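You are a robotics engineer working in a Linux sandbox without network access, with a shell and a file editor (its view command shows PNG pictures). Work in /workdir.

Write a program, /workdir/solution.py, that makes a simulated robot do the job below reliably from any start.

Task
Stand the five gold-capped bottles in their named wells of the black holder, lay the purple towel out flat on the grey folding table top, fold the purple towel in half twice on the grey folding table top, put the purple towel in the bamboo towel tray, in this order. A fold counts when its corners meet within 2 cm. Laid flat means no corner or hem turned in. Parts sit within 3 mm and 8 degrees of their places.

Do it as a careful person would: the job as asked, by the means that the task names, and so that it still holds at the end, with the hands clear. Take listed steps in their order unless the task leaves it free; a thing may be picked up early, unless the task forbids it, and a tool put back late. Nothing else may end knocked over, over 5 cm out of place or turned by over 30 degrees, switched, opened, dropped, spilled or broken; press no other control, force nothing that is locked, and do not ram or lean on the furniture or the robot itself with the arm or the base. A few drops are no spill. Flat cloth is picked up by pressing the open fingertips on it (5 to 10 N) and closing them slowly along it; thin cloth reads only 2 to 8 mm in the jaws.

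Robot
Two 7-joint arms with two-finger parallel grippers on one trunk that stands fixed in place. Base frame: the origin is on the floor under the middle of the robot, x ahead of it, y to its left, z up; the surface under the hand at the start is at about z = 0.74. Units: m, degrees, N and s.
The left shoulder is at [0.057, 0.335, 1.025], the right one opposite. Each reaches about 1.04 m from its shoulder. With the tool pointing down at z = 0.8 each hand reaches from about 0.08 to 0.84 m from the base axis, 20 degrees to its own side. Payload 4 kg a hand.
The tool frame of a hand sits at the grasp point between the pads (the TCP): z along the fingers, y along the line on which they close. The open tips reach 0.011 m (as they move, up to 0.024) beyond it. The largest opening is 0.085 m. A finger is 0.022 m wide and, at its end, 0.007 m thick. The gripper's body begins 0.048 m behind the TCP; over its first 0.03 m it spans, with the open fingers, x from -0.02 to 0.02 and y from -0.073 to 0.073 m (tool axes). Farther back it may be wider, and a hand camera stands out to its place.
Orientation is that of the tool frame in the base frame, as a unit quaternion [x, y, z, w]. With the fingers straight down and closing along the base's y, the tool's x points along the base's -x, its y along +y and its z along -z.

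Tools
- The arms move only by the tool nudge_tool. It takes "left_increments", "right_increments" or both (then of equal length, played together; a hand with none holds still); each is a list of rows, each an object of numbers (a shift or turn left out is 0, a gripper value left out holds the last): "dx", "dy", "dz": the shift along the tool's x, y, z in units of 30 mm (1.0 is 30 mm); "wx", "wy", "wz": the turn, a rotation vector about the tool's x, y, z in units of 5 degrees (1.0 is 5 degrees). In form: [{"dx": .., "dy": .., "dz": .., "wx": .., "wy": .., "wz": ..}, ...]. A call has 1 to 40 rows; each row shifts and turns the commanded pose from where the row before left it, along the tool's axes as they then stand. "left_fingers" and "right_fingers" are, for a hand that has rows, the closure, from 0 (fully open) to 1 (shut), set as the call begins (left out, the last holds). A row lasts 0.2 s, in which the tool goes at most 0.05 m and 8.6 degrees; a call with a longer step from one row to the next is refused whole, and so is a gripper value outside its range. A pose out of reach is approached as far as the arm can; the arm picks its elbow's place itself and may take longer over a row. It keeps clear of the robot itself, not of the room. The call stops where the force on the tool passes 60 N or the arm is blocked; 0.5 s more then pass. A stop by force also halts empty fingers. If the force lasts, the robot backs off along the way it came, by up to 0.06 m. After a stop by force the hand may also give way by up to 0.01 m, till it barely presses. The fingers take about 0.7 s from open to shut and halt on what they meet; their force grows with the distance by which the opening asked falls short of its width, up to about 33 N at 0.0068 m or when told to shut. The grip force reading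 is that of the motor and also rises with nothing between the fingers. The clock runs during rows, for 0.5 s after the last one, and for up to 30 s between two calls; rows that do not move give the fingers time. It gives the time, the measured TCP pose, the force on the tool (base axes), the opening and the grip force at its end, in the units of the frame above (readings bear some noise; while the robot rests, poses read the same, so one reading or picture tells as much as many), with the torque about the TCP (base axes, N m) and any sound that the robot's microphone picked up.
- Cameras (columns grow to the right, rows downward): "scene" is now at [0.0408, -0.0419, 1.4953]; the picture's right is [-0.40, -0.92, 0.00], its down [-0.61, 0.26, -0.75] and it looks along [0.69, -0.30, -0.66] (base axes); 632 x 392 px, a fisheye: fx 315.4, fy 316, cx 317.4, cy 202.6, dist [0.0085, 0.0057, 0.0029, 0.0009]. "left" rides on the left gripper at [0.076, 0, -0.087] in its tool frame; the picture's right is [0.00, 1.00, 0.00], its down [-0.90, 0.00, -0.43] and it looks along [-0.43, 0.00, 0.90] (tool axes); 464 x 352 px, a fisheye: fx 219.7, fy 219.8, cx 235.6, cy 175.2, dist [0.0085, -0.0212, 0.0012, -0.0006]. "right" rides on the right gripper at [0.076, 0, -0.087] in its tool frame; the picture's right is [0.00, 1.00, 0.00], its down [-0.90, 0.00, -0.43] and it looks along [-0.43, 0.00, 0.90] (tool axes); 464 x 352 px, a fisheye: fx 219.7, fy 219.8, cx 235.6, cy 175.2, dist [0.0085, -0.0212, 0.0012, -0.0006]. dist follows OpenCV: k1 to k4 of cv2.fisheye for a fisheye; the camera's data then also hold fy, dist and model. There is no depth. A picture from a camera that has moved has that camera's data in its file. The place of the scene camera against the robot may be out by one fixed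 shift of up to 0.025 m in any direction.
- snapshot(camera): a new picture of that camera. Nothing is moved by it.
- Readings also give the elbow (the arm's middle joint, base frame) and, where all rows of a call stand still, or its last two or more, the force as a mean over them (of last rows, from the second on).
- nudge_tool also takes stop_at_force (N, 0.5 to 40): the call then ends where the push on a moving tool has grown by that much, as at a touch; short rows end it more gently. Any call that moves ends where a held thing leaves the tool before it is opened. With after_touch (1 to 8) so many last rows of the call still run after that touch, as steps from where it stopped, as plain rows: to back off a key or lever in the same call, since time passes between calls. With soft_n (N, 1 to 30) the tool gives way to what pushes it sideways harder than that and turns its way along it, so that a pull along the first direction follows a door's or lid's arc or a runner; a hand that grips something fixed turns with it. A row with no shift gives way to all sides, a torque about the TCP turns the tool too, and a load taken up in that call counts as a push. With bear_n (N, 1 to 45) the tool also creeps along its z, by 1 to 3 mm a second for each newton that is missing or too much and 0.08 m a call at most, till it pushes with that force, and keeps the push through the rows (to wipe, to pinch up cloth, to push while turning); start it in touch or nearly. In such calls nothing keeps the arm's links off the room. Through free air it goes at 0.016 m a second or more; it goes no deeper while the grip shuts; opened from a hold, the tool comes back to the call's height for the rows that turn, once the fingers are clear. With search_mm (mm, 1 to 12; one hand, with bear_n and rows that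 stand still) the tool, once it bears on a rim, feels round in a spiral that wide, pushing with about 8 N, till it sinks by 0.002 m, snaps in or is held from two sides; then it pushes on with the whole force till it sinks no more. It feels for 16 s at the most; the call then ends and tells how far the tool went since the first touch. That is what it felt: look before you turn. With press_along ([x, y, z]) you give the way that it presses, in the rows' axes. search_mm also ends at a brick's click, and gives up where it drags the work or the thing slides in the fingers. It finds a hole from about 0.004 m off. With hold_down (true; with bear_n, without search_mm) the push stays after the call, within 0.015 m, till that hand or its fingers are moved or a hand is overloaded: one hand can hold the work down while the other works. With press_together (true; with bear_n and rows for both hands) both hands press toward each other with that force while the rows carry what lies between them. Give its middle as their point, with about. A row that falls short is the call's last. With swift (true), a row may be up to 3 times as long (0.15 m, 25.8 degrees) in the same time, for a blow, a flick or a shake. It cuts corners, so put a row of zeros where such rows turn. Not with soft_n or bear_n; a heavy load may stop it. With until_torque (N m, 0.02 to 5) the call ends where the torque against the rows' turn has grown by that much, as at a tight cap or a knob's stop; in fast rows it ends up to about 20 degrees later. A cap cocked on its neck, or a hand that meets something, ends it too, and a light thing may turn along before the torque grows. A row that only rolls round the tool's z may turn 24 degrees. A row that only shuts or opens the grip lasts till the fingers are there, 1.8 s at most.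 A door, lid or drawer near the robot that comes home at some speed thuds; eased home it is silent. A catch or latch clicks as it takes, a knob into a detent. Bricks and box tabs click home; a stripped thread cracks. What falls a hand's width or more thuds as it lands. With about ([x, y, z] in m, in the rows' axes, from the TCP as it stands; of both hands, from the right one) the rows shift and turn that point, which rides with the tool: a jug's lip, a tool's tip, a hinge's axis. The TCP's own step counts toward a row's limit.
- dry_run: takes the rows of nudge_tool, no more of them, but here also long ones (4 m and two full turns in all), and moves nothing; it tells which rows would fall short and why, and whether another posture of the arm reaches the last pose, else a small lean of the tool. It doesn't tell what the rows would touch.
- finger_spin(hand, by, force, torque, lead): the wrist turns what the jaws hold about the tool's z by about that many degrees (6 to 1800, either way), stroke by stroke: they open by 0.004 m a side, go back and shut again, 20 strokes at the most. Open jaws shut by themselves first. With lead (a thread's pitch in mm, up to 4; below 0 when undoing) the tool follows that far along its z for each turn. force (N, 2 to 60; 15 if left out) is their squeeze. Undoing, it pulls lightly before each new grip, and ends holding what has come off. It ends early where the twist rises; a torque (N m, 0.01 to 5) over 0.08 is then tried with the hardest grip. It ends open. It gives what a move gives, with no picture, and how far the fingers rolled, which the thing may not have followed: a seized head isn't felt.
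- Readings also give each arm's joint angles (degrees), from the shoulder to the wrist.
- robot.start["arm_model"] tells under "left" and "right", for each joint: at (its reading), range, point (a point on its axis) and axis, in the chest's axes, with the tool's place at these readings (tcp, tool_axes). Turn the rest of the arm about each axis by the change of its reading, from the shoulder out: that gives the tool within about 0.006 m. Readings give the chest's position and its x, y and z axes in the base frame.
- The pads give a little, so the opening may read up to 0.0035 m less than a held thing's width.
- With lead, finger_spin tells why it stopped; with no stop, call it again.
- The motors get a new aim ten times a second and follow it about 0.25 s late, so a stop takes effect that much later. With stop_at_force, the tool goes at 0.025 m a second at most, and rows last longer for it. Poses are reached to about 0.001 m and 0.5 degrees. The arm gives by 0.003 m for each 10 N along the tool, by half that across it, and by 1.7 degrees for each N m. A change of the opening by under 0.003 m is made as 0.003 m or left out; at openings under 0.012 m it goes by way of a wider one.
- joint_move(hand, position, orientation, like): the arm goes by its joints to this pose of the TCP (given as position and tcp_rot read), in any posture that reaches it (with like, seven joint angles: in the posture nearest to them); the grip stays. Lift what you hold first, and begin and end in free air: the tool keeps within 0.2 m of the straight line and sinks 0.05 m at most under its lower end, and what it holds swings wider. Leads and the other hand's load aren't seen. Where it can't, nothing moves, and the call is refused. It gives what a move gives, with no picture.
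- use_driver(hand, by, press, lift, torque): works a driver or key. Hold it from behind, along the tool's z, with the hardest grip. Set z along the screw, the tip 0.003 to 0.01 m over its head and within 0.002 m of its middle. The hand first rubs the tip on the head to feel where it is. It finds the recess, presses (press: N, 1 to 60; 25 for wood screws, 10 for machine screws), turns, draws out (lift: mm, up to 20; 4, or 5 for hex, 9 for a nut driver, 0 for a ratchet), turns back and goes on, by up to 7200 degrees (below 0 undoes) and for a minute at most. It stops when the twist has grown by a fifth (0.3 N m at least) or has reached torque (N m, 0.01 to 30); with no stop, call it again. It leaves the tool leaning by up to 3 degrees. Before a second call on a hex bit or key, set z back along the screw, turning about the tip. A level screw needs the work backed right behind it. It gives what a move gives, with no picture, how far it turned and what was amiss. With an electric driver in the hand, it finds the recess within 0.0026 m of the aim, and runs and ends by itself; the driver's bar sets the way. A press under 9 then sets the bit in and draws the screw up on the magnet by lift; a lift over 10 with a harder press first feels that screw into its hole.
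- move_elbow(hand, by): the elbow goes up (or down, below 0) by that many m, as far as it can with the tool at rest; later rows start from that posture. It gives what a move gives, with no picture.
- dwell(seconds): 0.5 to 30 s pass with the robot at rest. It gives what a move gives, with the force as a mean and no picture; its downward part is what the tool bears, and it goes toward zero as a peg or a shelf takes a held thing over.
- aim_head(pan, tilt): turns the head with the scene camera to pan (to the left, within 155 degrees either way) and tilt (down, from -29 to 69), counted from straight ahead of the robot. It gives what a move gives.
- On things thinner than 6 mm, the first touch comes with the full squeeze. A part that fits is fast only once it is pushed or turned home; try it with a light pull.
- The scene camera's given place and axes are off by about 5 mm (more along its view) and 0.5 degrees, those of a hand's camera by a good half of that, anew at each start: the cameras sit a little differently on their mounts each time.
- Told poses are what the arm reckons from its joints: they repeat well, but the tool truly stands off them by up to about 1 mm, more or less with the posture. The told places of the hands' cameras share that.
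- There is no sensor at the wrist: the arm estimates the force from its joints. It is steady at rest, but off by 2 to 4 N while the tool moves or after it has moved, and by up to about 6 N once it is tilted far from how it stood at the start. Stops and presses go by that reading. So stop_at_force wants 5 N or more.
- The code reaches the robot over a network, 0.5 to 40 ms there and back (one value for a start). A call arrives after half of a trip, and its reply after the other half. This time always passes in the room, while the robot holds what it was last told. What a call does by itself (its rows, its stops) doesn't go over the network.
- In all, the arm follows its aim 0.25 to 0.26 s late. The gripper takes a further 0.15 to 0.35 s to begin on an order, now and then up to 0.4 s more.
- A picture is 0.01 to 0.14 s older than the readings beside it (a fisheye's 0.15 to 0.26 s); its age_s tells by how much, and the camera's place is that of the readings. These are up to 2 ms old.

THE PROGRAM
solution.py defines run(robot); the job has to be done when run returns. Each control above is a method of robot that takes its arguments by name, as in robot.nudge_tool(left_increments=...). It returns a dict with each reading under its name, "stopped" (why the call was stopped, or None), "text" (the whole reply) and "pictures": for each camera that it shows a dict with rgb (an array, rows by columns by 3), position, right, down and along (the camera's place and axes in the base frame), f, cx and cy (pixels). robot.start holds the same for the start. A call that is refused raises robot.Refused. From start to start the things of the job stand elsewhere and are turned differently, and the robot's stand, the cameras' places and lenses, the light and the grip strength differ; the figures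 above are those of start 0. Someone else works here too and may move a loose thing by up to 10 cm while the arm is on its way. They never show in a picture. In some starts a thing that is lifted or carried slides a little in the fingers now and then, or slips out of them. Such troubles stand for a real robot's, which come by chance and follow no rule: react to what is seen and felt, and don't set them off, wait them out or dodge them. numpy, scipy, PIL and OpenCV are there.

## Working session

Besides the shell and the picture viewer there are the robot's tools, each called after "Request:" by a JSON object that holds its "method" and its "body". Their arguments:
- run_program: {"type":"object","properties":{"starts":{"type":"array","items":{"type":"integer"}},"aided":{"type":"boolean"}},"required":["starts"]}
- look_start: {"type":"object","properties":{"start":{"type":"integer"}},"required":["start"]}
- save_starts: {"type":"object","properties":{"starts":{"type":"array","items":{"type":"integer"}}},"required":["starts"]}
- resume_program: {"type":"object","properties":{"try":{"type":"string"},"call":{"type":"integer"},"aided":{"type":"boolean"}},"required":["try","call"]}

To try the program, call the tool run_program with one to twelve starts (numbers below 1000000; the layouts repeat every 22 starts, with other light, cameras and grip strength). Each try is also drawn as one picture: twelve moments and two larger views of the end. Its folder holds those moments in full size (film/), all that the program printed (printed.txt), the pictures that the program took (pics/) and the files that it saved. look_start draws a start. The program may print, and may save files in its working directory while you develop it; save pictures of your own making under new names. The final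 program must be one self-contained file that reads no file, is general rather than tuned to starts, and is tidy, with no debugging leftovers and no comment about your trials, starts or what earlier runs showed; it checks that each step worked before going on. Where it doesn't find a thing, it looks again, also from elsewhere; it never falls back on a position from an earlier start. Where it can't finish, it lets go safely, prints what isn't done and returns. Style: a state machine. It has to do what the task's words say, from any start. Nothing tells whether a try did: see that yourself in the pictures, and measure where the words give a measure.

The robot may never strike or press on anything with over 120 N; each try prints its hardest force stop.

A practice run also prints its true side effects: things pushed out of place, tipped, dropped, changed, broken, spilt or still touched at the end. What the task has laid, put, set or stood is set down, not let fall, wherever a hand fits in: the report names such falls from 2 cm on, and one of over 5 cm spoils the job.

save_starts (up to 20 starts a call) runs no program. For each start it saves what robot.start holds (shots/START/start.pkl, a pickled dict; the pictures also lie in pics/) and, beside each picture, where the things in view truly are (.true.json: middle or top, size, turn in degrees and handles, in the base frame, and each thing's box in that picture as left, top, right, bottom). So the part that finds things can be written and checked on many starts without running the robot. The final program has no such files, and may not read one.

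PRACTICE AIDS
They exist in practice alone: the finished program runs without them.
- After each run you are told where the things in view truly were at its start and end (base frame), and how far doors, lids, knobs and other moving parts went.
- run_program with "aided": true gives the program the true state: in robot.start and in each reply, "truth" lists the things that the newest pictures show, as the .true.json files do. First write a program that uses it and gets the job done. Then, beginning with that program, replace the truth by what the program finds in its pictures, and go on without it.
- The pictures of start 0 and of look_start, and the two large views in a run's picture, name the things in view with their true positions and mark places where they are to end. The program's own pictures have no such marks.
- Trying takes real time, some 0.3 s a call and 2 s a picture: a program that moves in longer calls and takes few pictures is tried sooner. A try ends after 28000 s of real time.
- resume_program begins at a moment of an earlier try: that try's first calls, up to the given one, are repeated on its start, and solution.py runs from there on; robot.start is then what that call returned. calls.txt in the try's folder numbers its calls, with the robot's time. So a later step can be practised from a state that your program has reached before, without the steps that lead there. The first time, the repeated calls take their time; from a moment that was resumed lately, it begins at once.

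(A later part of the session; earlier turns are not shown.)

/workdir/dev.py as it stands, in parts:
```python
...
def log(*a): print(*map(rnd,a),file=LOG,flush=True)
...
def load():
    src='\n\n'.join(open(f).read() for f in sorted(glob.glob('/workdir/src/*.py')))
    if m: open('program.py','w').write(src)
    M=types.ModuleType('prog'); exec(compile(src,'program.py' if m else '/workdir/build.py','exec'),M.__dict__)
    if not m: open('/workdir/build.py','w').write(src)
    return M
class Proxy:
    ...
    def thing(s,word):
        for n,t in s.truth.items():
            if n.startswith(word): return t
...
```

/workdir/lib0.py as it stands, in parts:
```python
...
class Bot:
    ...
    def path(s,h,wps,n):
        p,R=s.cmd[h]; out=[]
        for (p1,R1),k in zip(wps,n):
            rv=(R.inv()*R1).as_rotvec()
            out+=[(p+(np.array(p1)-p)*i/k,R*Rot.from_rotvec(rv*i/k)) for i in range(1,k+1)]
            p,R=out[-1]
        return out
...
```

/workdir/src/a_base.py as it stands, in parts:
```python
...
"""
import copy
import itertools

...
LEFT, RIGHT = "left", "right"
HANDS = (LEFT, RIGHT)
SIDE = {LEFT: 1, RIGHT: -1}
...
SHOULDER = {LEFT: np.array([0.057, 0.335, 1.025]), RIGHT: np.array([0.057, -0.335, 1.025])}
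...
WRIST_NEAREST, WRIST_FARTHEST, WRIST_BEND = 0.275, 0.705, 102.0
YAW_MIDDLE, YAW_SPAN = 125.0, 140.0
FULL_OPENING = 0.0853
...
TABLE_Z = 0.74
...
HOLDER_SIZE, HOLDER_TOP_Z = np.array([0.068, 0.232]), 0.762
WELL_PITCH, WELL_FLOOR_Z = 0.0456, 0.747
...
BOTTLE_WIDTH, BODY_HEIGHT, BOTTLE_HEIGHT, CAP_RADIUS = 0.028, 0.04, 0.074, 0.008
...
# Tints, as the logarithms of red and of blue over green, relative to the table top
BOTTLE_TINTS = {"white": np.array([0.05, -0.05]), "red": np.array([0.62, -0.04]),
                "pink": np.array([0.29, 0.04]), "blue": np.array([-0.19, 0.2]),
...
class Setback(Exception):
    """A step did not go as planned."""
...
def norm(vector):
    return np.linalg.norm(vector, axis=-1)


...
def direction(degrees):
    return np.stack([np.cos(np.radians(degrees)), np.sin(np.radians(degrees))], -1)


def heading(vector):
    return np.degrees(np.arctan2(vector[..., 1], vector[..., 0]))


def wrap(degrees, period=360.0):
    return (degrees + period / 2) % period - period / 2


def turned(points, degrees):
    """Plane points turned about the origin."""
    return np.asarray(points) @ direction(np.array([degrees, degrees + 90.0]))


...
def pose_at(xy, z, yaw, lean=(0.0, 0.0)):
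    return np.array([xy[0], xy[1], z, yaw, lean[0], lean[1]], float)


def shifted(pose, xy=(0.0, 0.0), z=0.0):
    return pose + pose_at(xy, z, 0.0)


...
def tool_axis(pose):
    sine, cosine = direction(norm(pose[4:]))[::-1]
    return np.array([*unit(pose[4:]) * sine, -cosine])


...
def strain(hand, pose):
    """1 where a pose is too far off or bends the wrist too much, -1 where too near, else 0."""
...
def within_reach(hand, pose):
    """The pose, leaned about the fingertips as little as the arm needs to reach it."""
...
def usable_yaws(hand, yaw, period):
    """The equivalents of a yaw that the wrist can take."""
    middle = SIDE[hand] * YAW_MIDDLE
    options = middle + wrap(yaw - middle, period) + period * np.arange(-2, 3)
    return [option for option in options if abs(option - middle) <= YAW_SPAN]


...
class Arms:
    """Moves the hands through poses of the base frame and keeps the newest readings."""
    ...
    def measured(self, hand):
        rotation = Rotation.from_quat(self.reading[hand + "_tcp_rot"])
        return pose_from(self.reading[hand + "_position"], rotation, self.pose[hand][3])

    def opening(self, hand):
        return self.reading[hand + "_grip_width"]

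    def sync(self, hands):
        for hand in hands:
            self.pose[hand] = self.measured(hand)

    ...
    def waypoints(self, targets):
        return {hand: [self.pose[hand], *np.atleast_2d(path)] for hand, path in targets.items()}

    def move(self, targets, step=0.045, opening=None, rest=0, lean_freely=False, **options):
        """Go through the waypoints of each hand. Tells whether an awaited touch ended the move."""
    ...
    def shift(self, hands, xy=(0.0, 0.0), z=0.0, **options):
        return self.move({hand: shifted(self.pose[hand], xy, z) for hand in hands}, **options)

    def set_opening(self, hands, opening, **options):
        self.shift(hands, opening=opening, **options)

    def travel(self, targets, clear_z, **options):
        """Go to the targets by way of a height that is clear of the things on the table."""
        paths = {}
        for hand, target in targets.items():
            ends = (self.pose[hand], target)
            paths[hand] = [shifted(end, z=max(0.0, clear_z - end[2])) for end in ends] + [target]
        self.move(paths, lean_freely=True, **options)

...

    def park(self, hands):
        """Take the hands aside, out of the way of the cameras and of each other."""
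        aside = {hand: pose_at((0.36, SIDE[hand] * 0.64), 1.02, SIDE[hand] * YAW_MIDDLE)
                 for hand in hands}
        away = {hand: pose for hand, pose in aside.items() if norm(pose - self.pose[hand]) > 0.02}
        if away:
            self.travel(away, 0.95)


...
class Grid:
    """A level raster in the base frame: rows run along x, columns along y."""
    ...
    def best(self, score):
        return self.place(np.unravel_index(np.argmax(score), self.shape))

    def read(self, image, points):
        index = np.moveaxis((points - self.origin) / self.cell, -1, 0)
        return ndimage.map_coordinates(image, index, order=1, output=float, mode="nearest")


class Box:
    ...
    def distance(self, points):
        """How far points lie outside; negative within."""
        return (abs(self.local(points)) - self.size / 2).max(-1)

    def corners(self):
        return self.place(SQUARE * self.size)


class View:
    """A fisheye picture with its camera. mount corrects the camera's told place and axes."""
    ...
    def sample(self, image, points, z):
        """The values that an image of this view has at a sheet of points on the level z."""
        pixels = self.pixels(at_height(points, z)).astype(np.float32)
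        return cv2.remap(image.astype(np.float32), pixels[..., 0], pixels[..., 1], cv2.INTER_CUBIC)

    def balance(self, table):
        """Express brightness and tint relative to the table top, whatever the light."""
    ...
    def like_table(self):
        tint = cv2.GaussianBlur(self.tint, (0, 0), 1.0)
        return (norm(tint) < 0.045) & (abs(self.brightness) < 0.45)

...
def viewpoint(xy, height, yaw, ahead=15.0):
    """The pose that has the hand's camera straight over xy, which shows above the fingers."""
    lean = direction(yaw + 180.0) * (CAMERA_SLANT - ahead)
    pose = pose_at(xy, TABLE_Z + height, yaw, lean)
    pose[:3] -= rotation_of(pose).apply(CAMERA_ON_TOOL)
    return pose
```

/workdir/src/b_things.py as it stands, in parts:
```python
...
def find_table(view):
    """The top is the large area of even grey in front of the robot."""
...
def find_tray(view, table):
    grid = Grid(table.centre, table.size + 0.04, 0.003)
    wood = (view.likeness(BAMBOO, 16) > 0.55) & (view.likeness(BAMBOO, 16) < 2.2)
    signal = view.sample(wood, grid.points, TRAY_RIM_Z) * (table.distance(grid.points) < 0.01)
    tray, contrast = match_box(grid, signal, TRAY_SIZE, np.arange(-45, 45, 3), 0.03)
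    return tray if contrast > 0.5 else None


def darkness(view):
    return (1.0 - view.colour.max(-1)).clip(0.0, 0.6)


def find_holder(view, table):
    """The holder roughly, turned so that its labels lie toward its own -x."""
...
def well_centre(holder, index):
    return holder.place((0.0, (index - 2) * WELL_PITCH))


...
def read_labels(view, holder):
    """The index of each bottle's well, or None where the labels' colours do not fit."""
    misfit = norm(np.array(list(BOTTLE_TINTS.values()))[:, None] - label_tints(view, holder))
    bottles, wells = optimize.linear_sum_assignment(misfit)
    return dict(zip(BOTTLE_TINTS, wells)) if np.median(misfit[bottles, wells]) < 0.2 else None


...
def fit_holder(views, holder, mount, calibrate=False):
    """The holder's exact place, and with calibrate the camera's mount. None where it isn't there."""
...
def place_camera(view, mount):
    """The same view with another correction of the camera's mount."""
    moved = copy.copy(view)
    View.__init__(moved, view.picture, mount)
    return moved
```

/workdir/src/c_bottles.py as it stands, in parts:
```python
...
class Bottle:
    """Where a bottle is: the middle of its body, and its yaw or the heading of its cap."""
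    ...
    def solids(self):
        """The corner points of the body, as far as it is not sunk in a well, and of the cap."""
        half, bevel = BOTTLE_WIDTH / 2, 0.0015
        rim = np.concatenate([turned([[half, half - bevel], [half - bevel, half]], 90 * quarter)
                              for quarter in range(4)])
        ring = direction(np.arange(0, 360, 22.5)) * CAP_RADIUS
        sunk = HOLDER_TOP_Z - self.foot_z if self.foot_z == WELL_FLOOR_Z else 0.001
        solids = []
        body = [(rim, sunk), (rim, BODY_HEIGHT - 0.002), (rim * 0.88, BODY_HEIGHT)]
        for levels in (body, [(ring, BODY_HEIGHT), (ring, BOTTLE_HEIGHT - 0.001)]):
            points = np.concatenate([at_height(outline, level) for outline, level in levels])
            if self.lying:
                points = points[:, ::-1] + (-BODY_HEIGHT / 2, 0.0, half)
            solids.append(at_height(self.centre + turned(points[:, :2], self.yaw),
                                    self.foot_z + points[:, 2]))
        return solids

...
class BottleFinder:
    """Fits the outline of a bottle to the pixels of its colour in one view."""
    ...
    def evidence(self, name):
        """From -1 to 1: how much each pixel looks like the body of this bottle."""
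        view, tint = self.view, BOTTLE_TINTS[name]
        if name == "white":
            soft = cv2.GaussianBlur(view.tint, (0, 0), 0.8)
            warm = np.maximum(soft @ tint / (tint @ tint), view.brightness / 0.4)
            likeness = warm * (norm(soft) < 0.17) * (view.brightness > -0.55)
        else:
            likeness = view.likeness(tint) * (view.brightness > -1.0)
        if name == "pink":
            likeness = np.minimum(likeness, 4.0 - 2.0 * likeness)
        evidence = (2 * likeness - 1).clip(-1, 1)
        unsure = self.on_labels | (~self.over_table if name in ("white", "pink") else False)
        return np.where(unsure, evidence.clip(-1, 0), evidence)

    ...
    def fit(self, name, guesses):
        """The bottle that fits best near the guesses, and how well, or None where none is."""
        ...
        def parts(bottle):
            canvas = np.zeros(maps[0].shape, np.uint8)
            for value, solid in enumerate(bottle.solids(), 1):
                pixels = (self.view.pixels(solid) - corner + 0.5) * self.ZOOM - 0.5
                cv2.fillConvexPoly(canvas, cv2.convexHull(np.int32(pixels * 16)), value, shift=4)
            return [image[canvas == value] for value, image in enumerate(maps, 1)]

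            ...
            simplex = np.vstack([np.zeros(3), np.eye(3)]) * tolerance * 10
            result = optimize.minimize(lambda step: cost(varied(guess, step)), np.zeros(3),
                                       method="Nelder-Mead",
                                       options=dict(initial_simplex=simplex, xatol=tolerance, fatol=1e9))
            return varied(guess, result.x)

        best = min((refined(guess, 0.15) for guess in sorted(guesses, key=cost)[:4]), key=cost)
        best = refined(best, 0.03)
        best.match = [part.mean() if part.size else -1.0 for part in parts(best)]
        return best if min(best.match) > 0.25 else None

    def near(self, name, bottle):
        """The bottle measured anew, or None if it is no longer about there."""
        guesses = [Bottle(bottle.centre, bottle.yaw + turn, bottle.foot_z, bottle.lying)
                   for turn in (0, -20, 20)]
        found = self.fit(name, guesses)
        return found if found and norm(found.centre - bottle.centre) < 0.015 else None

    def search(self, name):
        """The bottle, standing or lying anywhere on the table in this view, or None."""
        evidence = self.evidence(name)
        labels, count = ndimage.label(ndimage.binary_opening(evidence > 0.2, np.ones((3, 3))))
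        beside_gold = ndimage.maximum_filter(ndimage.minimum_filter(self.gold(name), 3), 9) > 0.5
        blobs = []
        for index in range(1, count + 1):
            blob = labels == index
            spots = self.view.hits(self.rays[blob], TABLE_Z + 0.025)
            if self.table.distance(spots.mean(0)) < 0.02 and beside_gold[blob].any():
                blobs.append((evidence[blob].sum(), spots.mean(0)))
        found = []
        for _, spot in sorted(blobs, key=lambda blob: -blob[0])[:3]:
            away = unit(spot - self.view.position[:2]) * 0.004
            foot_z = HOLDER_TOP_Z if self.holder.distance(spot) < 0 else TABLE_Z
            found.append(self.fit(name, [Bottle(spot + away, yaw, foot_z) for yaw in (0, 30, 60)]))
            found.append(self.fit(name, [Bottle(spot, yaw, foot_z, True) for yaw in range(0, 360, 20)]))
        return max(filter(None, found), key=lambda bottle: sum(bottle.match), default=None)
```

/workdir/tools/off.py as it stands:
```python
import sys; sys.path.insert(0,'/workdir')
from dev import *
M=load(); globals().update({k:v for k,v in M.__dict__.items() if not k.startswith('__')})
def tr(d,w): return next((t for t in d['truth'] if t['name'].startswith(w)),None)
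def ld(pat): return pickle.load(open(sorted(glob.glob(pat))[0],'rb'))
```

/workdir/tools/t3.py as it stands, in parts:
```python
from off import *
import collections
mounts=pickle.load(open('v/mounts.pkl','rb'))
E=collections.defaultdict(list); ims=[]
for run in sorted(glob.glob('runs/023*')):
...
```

View /workdir/v/a.jpg

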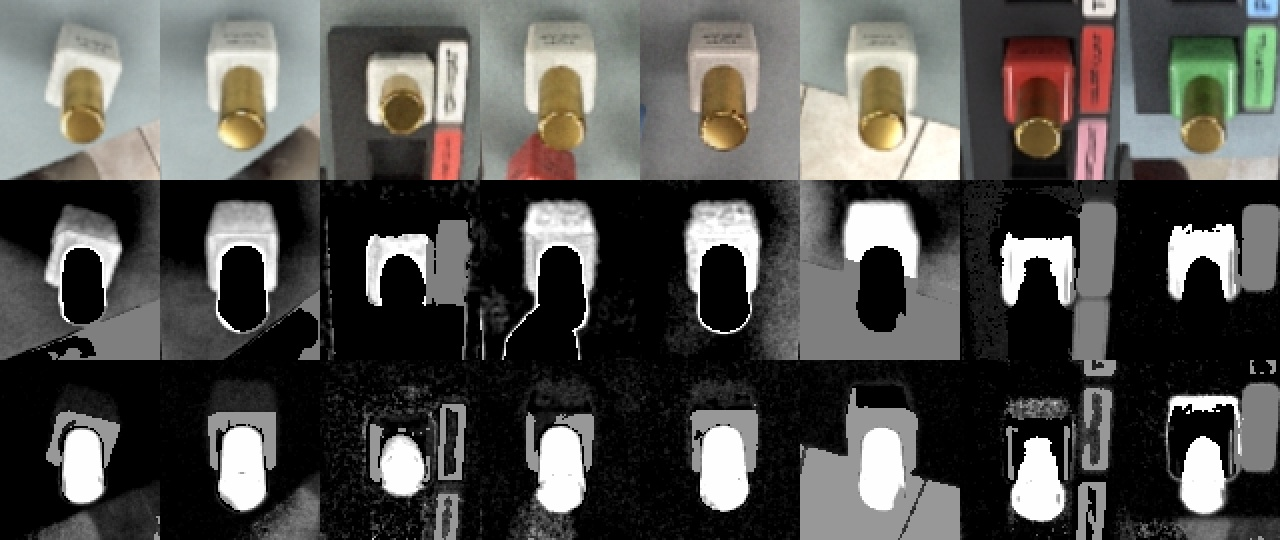

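```bash
cd /workdir && python - <<'E'
s=open('src/a_base.py').read()
s=s.replace('"white": np.array([0.05, -0.05])','"white": np.array([0.043, -0.043])')
s=s.replace('YAW_MIDDLE, YAW_SPAN = 125.0, 140.0','YAW_MIDDLE, YAW_SPAN = 140.0, 140.0')
i=s.index('    def park(self'); j=s.index('# -----',i)
s=s[:i].rstrip()+'\n\n\n'+s[j:]
s=s.replace('import copy\n','import collections\nimport copy\n')
open('src/a_base.py','w').write(s)
s=open('src/c_bottles.py').read()
s=s.replace("(view.brightness > -0.55)","(view.brightness > -0.6)").replace("(view.brightness > -1.0)","(view.brightness > -1.6)")
s=s.replace("self.foot_z == WELL_FLOOR_Z else 0.001","self.foot_z == WELL_FLOOR_Z else 0.003")
s=s.replace("best.match = [part.mean() if part.size else -1.0 for part in parts(best)]","best.match = [part.sum() / max(np.count_nonzero(part), 0.6 * part.size, 1)\n                      for part in parts(best)]")
s=s.replace('''            foot_z = HOLDER_TOP_Z if self.holder.distance(spot) < 0 else TABLE_Z
            found.append(self.fit(name, [Bottle(spot + away, yaw, foot_z) for yaw in (0, 30, 60)]))
            found.append(self.fit(name, [Bottle(spot, yaw, foot_z, True) for yaw in range(0, 360, 20)]))
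''','''            on_holder = self.holder.distance(spot) < 0
            for foot_z in (HOLDER_TOP_Z, WELL_FLOOR_Z) if on_holder else (TABLE_Z,):
                found.append(self.fit(name, [Bottle(spot + away, yaw, foot_z) for yaw in (0, 30, 60)]))
            foot_z = HOLDER_TOP_Z if on_holder else TABLE_Z
            found.append(self.fit(name, [Bottle(spot, yaw, foot_z, True) for yaw in range(0, 360, 20)]))
''')
open('src/c_bottles.py','w').write(s)
s=open('src/b_things.py').read()
s=s.replace('''def darkness(view)''','''def free_room(view, table, ignored=False):
    """A grid on the table, and how far each of its points is from any thing and from the edge."""
    grid = Grid(table.centre, table.size + 0.04, 0.005)
    free = view.sample(view.like_table() | ignored, grid.points, TABLE_Z) > 0.5
    free = ~ndimage.binary_opening(~free, iterations=2) & (table.distance(grid.points) < 0)
    return grid, ndimage.distance_transform_cdt(free) * grid.cell


def darkness(view)''')
open('src/b_things.py','w').write(s)
E
cat > src/m_job.py <<'E'
# ---------------------------------------------------------------------------------------------
# The job
# ---------------------------------------------------------------------------------------------

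CLEAR_Z = 0.88          # a TCP this high passes over everything on the table
GRASP_HEIGHT = 0.052    # of the TCP over the foot of a standing bottle
BOTTLE_OPENING = 0.046
MAX_VISITS = 30


def swept(waypoints):
    return np.concatenate([np.linspace(a, b, 30) for a, b in zip(waypoints, waypoints[1:])])


class Job:
    """The states. Each one returns the next, or None at the end."""

    def __init__(self, robot):
        self.robot = robot
        self.arms = Arms(robot)
        self.mount = np.zeros(6)
        self.table = self.tray = self.holder = self.wells = None
        self.bottles, self.bottle_name = {}, None
        self.undone = ["bottles in their wells", "towel laid flat", "first fold", "second fold",
                       "towel in the tray"]
        self.resume = self.survey

    def run(self, state):
        visits = collections.Counter()
        while state and visits[state] < MAX_VISITS:
            visits[state] += 1
            try:
                state = state()
            except (Setback, self.robot.Refused) as trouble:
                print(f"{state.__name__}: {trouble}")
                state = self.recover
        self.finish()

    def done(self, step):
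        if step in self.undone:
            self.undone.remove(step)

    # --- Looking -----------------------------------------------------------------------------

    def park(self, hands):
        """Take the hands aside, out of the way of the cameras and of each other."""
        left_y = self.table.corners()[:, 1].max() if self.table else self.arms.pose[LEFT][1] + 0.05
        sides = {LEFT: left_y, RIGHT: -0.64}
        aside = {hand: pose_at((0.36, sides[hand]), 1.02, SIDE[hand] * YAW_MIDDLE) for hand in hands}
        if any(norm(aside[hand] - self.arms.pose[hand]) > 0.02 for hand in hands):
            self.arms.travel(aside, CLEAR_Z + 0.05)

    def scene(self):
        view = View(self.robot.snapshot(camera="scene")["pictures"]["scene"])
        return view.balance(self.table) if self.table else view

    def picture(self, hand=LEFT):
        picture = self.robot.snapshot(camera=hand)["pictures"][hand]
        return View(picture, self.mount * (hand == LEFT)).balance(self.table)

    def look_from(self, xy, height, yaw, opening=FULL_OPENING):
        self.arms.travel({LEFT: viewpoint(xy, height, yaw)}, CLEAR_Z, opening=opening, rest=2)
        return self.picture()

    def locate_holder(self, view):
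        """Measure the holder in this view, where it was or anywhere else."""
        holder, _ = fit_holder([view], self.holder, self.mount)
        if holder is None or read_labels(view, holder) != self.wells:
            guess = find_holder(view, self.table)
            holder = guess and fit_holder([view], guess, self.mount)[0]
        if holder is None or read_labels(view, holder) != self.wells:
            return False
        self.holder = holder
        return True

    # --- Getting ready -----------------------------------------------------------------------

    def survey(self):
        self.park(HANDS)
        for pan, tilt in ((-15, 52), (-30, 58), (0, 48), (-40, 50), (15, 55)):
            self.robot.aim_head(pan=pan, tilt=tilt)
            view = self.scene()
            self.table = find_table(view)
            if self.table:
                view.balance(self.table)
                self.tray, self.holder = find_tray(view, self.table), find_holder(view, self.table)
                if self.tray and self.holder:
                    self.overview = view
                    return self.calibrate
        print("The table with the tray and the holder is not to be seen.")
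        return None

    def calibrate(self):
        """Find the holder and the error of the camera's mount from views of unlike direction."""
        views = [self.look_from(self.holder.centre, 0.36, 180)]
        holder = find_holder(views[0], self.table)
        if holder is None:
            raise Setback("the holder is not where it was seen")
        for along, yaw in ((0.09, 180), (-0.09, 180), (-0.03, 90), (0.0, 10)):
            views.append(self.look_from(holder.place((0, along)), 0.21, yaw))
        holder, mount = fit_holder(views, holder, self.mount, calibrate=True)
        self.wells = holder and read_labels(place_camera(views[-1], mount), holder)
        if not self.wells:
            raise Setback("the views of the holder do not agree")
        self.holder, self.mount = holder, mount
        return self.check_wells

    # --- Bottles -----------------------------------------------------------------------------

    def check_wells(self):
        self.resume = self.check_wells
        for height in (0.22, 0.42, 0.22):
            view = self.look_from(self.holder.place((-0.04, 0)), height, 180)
            expected = self.holder.centre
            if self.locate_holder(view) and height < 0.3 and norm(self.holder.centre - expected) < 0.03:
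                break
        else:
            return self.survey
        finder = BottleFinder(view, self.table, self.holder)
        self.wanted = []
        for name, index in self.wells.items():
            place = Bottle(well_centre(self.holder, index), self.holder.yaw, WELL_FLOOR_Z)
            bottle = finder.near(name, place)
            if bottle is None or norm(bottle.centre - place.centre) > 0.005:
                self.wanted.append(name)
        if self.wanted:
            return self.find_bottles
        self.done("bottles in their wells")
        return self.look_at_towel

    def find_bottles(self):
        """Look over the table, from the holder outward, till all loose bottles are found."""
        spots = [self.holder.place((-0.17, 0.07)), self.holder.place((0.05, 0.0)), self.tray.centre,
                 self.spare_spot()]
        if self.bottle_name in self.wanted:
            spots.insert(1, self.bottles[self.bottle_name].centre)
        self.bottles, self.bottle_name = {}, None
        for spot in spots:
            finder = BottleFinder(self.look_from(spot, 0.33, 100), self.table, self.holder)
            for name in set(self.wanted) - set(self.bottles):
                bottle = finder.search(name)
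                if bottle:
                    self.bottles[name] = bottle
            if len(self.bottles) == len(self.wanted):
                break
        if not self.bottles:
            print("Not found:", ", ".join(self.wanted), "bottle")
            return self.look_at_towel
        self.bottle_name = min(self.bottles, key=lambda name: (
            self.bottles[name].lying, self.in_the_way(name),
            self.holder.distance(self.bottles[name].centre)))
        return self.pick_up_fallen if self.bottles[self.bottle_name].lying else self.pick_bottle

    def route(self, name):
        """From a bottle to the front of its well and into it."""
        well = well_centre(self.holder, self.wells[name])
        return [self.bottles[name].centre, well - 0.05 * direction(self.holder.yaw), well]

    def gap_to_others(self, name, points):
        gaps = [other.distance(points).min() for key, other in self.bottles.items() if key != name]
        for key in set(self.wells) - set(self.wanted):
            gaps.append(norm(points - well_centre(self.holder, self.wells[key])).min())
        return min(gaps, default=1.0)

    def in_the_way(self, name):
        return self.gap_to_others(name, swept(self.route(name))) < 0.039

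    def bottle_grasp(self, name, yaws, z):
        """Of the grasps at these yaws, the one with room for the fingers and the least lean."""
        bottle, options = self.bottles[name], []
        for yaw, lean in itertools.product(yaws, np.arange(-30, 31, 3)):
            pose = pose_at(bottle.centre, z, yaw, direction(yaw) * lean)
            if not strain(LEFT, pose):
                jaws = swept([bottle.centre + 0.045 * side * direction(yaw + 90) for side in (1, -1)])
                room = min(self.gap_to_others(name, jaws), 0.04)
                options.append((abs(lean) + abs(yaw - YAW_MIDDLE) / 20 - 1000 * room, len(options), pose))
        if not options:
            raise Setback(f"the {name} bottle is out of reach")
        return min(options)[2]

    def hover_over_bottle(self, grasp_height, period):
        """Measure the chosen bottle from just above it, and give the pose for its grasp."""
        name = self.bottle_name
        bottle = self.bottles[name]
        z = bottle.foot_z + grasp_height
        grasp = self.bottle_grasp(name, usable_yaws(LEFT, bottle.yaw, period), z)
        hover = shifted(grasp, z=bottle.foot_z + 0.11 - z)
        self.arms.travel({LEFT: hover}, CLEAR_Z, opening=BOTTLE_OPENING, rest=2)
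        bottle = BottleFinder(self.picture(), self.table, self.holder).near(name, bottle)
        if bottle is None:
            raise Setback(f"the {name} bottle is not where it was seen")
        self.bottles[name] = bottle
        grasp = self.bottle_grasp(name, [grasp[3] + wrap(bottle.yaw - grasp[3], period)], z)
        self.arms.move({LEFT: shifted(grasp, z=hover[2] - z)})
        return grasp

    def close_on_bottle(self):
        self.arms.set_opening([LEFT], 0.0)
        if not self.holds_bottle():
            self.arms.set_opening([LEFT], BOTTLE_OPENING)
            raise Setback("the jaws did not close on the bottle's sides")

    def holds_bottle(self):
        return abs(self.arms.opening(LEFT) - BOTTLE_WIDTH) < 0.002

    def pick_bottle(self):
        grasp = self.hover_over_bottle(GRASP_HEIGHT, 90)
        if self.arms.move({LEFT: grasp}, step=0.01, stop_at_force=8):
            raise Setback("the fingers met something above the bottle")
        self.arms.pose[LEFT] = grasp
        self.close_on_bottle()
        return self.insert_bottle

    def over_well(self, grasp, foot_z):
        """The pose that holds the grasped bottle square over its well, jaws across the row."""
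        index = self.wells[self.bottle_name]
        yaws = usable_yaws(LEFT, self.holder.yaw + 90, 180)
        yaw = min(yaws, key=lambda option: abs(option - grasp[3]))
        return pose_at(well_centre(self.holder, index), foot_z + GRASP_HEIGHT, yaw,
                       turned(grasp[4:], yaw - grasp[3]))

    def insert_bottle(self):
        name, arms = self.bottle_name, self.arms
        grasp = arms.pose[LEFT]
        low = self.bottles[name].foot_z == TABLE_Z and not self.in_the_way(name)
        foot_z = TABLE_Z + (BODY_HEIGHT + 0.007 if low else BOTTLE_HEIGHT + 0.018)
        above = self.over_well(grasp, foot_z)
        front = shifted(above, self.route(name)[1] - above[:2])
        arms.move({LEFT: shifted(grasp, z=above[2] - grasp[2])}, step=0.015)
        arms.move({LEFT: front}, step=0.025, lean_freely=True, rest=2)
        holder, _ = fit_holder([self.picture()], self.holder, self.mount)
        if holder is None or norm(holder.centre - self.holder.centre) > 0.004:
            if not self.locate_holder(self.look_from(self.holder.centre, 0.3, above[3], None)):
                raise Setback("the holder is not where it was seen")
            above = self.over_well(grasp, TABLE_Z + BOTTLE_HEIGHT + 0.018)
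        arms.move({LEFT: above}, step=0.025)
        arms.move({LEFT: self.over_well(grasp, HOLDER_TOP_Z + 0.012)}, step=0.012)
        seated = self.over_well(grasp, WELL_FLOOR_Z - 0.001)
        arms.move({LEFT: seated}, step=0.005, stop_at_force=10)
        if arms.measured(LEFT)[2] > seated[2] + 0.008:
            arms.shift([LEFT], rest=4, bear_n=12, search_mm=4)
            arms.sync([LEFT])
        if arms.measured(LEFT)[2] > seated[2] + 0.01 or not self.holds_bottle():
            raise Setback(f"the {name} bottle did not go into its well")
        arms.set_opening([LEFT], 0.04)
        arms.shift([LEFT], z=0.055, step=0.02)
        return self.check_wells

    def spare_spot(self):
        """A place on the table with room all round, within easy reach of the left hand."""
        grid, room = free_room(self.overview, self.table)
        return grid.best(10 * np.minimum(room, 0.1) - norm(grid.points - SHOULDER[LEFT][:2]))

    def set_down(self, pose):
        """Lower what the left hand holds till it rests, let go and draw back."""
        self.arms.move({LEFT: shifted(pose, z=0.018)}, step=0.015)
        self.arms.move({LEFT: shifted(pose, z=-0.008)}, step=0.004, stop_at_force=6)
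        self.arms.set_opening([LEFT], BOTTLE_OPENING)
        back = -0.06 * tool_axis(pose)
        self.arms.shift([LEFT], back[:2], back[2], step=0.02)

    def pick_up_fallen(self):
        """Lay a fallen bottle on the spare spot with its cap toward the robot."""
        bottle, spot = self.bottles[self.bottle_name], self.spare_spot()
        if norm(bottle.centre - spot) < 0.03 and abs(wrap(bottle.yaw - 195)) < 15:
            return self.stand_up_fallen
        turn = wrap(195 - bottle.yaw)
        grasp = self.hover_over_bottle(0.027, 180)
        self.arms.move({LEFT: shifted(grasp, z=0.035)}, step=0.015)
        self.arms.move({LEFT: grasp}, step=0.005, stop_at_force=6)
        self.close_on_bottle()
        yaw = min(usable_yaws(LEFT, grasp[3] + turn, 360), default=YAW_MIDDLE,
                  key=lambda option: abs(option - grasp[3]))
        height = self.arms.pose[LEFT][2] - bottle.foot_z
        down = pose_at(spot, TABLE_Z + height, yaw, turned(grasp[4:], yaw - grasp[3]))
        self.arms.travel({LEFT: shifted(down, z=0.05)}, CLEAR_Z - 0.02, step=0.025)
        self.set_down(within_reach(LEFT, down))
        self.bottles[self.bottle_name] = Bottle(spot, 195, lying=True)
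        return self.find_bottles

    def stand_up_fallen(self):
        """Take the bottle slantwise, swing the hand through a right angle and set it on its foot."""
        name, slant = self.bottle_name, 30.0
        view = self.look_from(self.bottles[name].centre, 0.2, 100)
        bottle = BottleFinder(view, self.table, self.holder).near(name, self.bottles[name])
        if bottle is None:
            raise Setback(f"the {name} bottle is not where it was seen")
        yaw = wrap(bottle.yaw - 180)
        grasp = pose_at(bottle.centre - 0.009 * direction(yaw), TABLE_Z + 0.029, yaw,
                        slant * direction(yaw))
        self.arms.travel({LEFT: shifted(grasp, z=0.05)}, CLEAR_Z, opening=BOTTLE_OPENING)
        self.arms.move({LEFT: grasp}, step=0.01, rest=1)
        self.close_on_bottle()
        outward = heading(bottle.centre - SHOULDER[LEFT][:2])
        upright = pose_at(bottle.centre, TABLE_Z + BODY_HEIGHT / 2 + 0.009, outward + 180,
                          (90 - slant) * direction(outward))
        self.arms.move({LEFT: [shifted(grasp, z=0.04), shifted(upright, z=0.04)]}, step=0.02,
                       lean_freely=True)
        self.set_down(upright)
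        return self.find_bottles

    # --- Trouble and the end -----------------------------------------------------------------

    def let_go(self):
        """Put down whatever the hands hold, and lift them clear."""
        arms = self.arms
        arms.shift([LEFT], rest=1)
        arms.sync(HANDS)
        if self.bottle_name and self.holds_bottle():
            pose = arms.pose[LEFT]
            down = within_reach(LEFT, pose_at(self.spare_spot(), TABLE_Z + GRASP_HEIGHT, *pose[3:4], pose[4:]))
            arms.travel({LEFT: shifted(down, z=0.05)}, CLEAR_Z + 0.01, step=0.025)
            self.set_down(down)
        for hand in HANDS:
            if arms.pose[hand][2] < CLEAR_Z:
                arms.move({hand: shifted(arms.pose[hand], z=CLEAR_Z - arms.pose[hand][2])},
                          step=0.02, lean_freely=True)

    def recover(self):
        self.let_go()
        return self.resume

    def finish(self):
        try:
            self.let_go()
            self.park(HANDS)
        except (Setback, self.robot.Refused) as trouble:
            print("Could not take the hands aside:", trouble)
        print("Not done: " + "; ".join(self.undone) if self.undone else "The job is done.")

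    def look_at_towel(self):
        return None


def run(robot):
    job = Job(robot)
    job.run(job.survey)
E
cat >> dev.py <<'E'
def trace(M,R,extra=None):
    """log every state with the truth"""
    import functools,builtins
    M.__dict__['print']=lambda *a: (log('PRINT',*a),builtins.print(*a))
    def wrapf(n,f):
        @functools.wraps(f)
        def g(self,*a,**k):
            R.tag=n; log(f'[{R.n} t={R.last["t"]:.0f} real={time.time()-R.t0:.0f}] >',n,getattr(self,'bottle_name','') or '')
            try: return f(self,*a,**k)
            except (M.Setback,R.Refused): raise
            except Exception: log(traceback.format_exc()); raise
            finally:
                if extra: extra(self,n)
        return g
    import inspect
    src=inspect.getsource if False else None
    for n in STATES:
        if hasattr(M.Job,n): setattr(M.Job,n,wrapf(n,getattr(M.Job,n)))
STATES='survey calibrate check_wells find_bottles pick_bottle insert_bottle pick_up_fallen stand_up_fallen recover finish look_at_towel shake_out spread tow fold_once check_first_fold fold_twice check_second_fold stow check_tray'.split()
E
cat > solution.py <<'E'
import sys
sys.path.insert(0,'/workdir')
from dev import *
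M=load()
def run(robot):
    R=Proxy(robot)
    def extra(J,n):
        if n in('pick_bottle','insert_bottle','pick_up_fallen','stand_up_fallen'):
            k=R.thing(J.bottle_name); b=J.bottles[J.bottle_name]
            log('   truth',k and (k['centre'],k['yaw'],k['tilt']),'seen',b.centre,round(b.yaw),'tcp',R.last['left_position'],'w',R.last['left_grip_width'])
        if n in('calibrate','check_wells') and R.thing('black'): log('   holder',np.round((J.holder.centre-R.thing('black')['centre'][:2])*1000,1),J.holder.yaw,getattr(J,'wanted',''))
    trace(M,R,extra); M.run(R)
E
python tools/t3.py a b done bottles | grep -v "^('[ab]'"
```

```text
('bottles', 'blue') 12 mean [ 0.05 -0.06  1.31  0.61  0.64  0.    0.24] sd [1.31 1.27 2.49] max [2.7 2.2 7.4] minmatch [0.51 0.55]
('bottles', 'green') 12 mean [-0.03 -0.03  0.56  0.66  0.76  0.    0.24] sd [1.44 1.34 1.9 ] max [2.8 2.6 4.9] minmatch [0.6  0.64]
('bottles', 'pink') 12 mean [-0.16 -0.13  0.26  0.74  0.7   0.    0.21] sd [1.12 1.35 2.52] max [1.9 2.3 4.6] minmatch [0.66 0.62]
('bottles', 'red') 12 mean [-0.18 -1.82 -1.48  0.7   0.55  0.    0.45] sd [1.62 1.97 3.31] max [2.5 3.8 6.6] minmatch [0.62 0.48]
('bottles', 'white') 12 mean [-0.38 -0.32 -0.19  0.71  0.74  0.    0.34] sd [0.72 0.73 1.73] max [2.  1.6 4.3] minmatch [0.59 0.65]
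('done', 'blue') 4 mean [-0.18 -0.07  1.26  0.86  0.77  0.    0.08] sd [0.39 0.39 2.07] max [0.5 0.7 4.2] minmatch [0.85 0.73]
('done', 'green') 4 mean [ 0.33 -0.47  1.42  0.9   0.78  0.    0.08] sd [0.91 0.47 1.01] max [1.7 1.2 2.9] minmatch [0.89 0.76]
('done', 'pink') 4 mean [ 0.42 -0.65  1.73  0.87  0.88  0.    0.09] sd [0.63 0.81 1.39] max [1.1 1.8 3.6] minmatch [0.82 0.88]
('done', 'red') 4 mean [ 1.21 -0.87  3.31  0.91  0.76  0.    0.08] sd [0.33 0.94 2.81] max [1.5 1.9 7.7] minmatch [0.89 0.68]
('done', 'white') 3 mean [-0.23 -1.22  1.36  0.75  0.8   0.    0.09] sd [0.77 0.47 1.36] max [1.3 1.6 2.9] minmatch [0.43 0.54]
```

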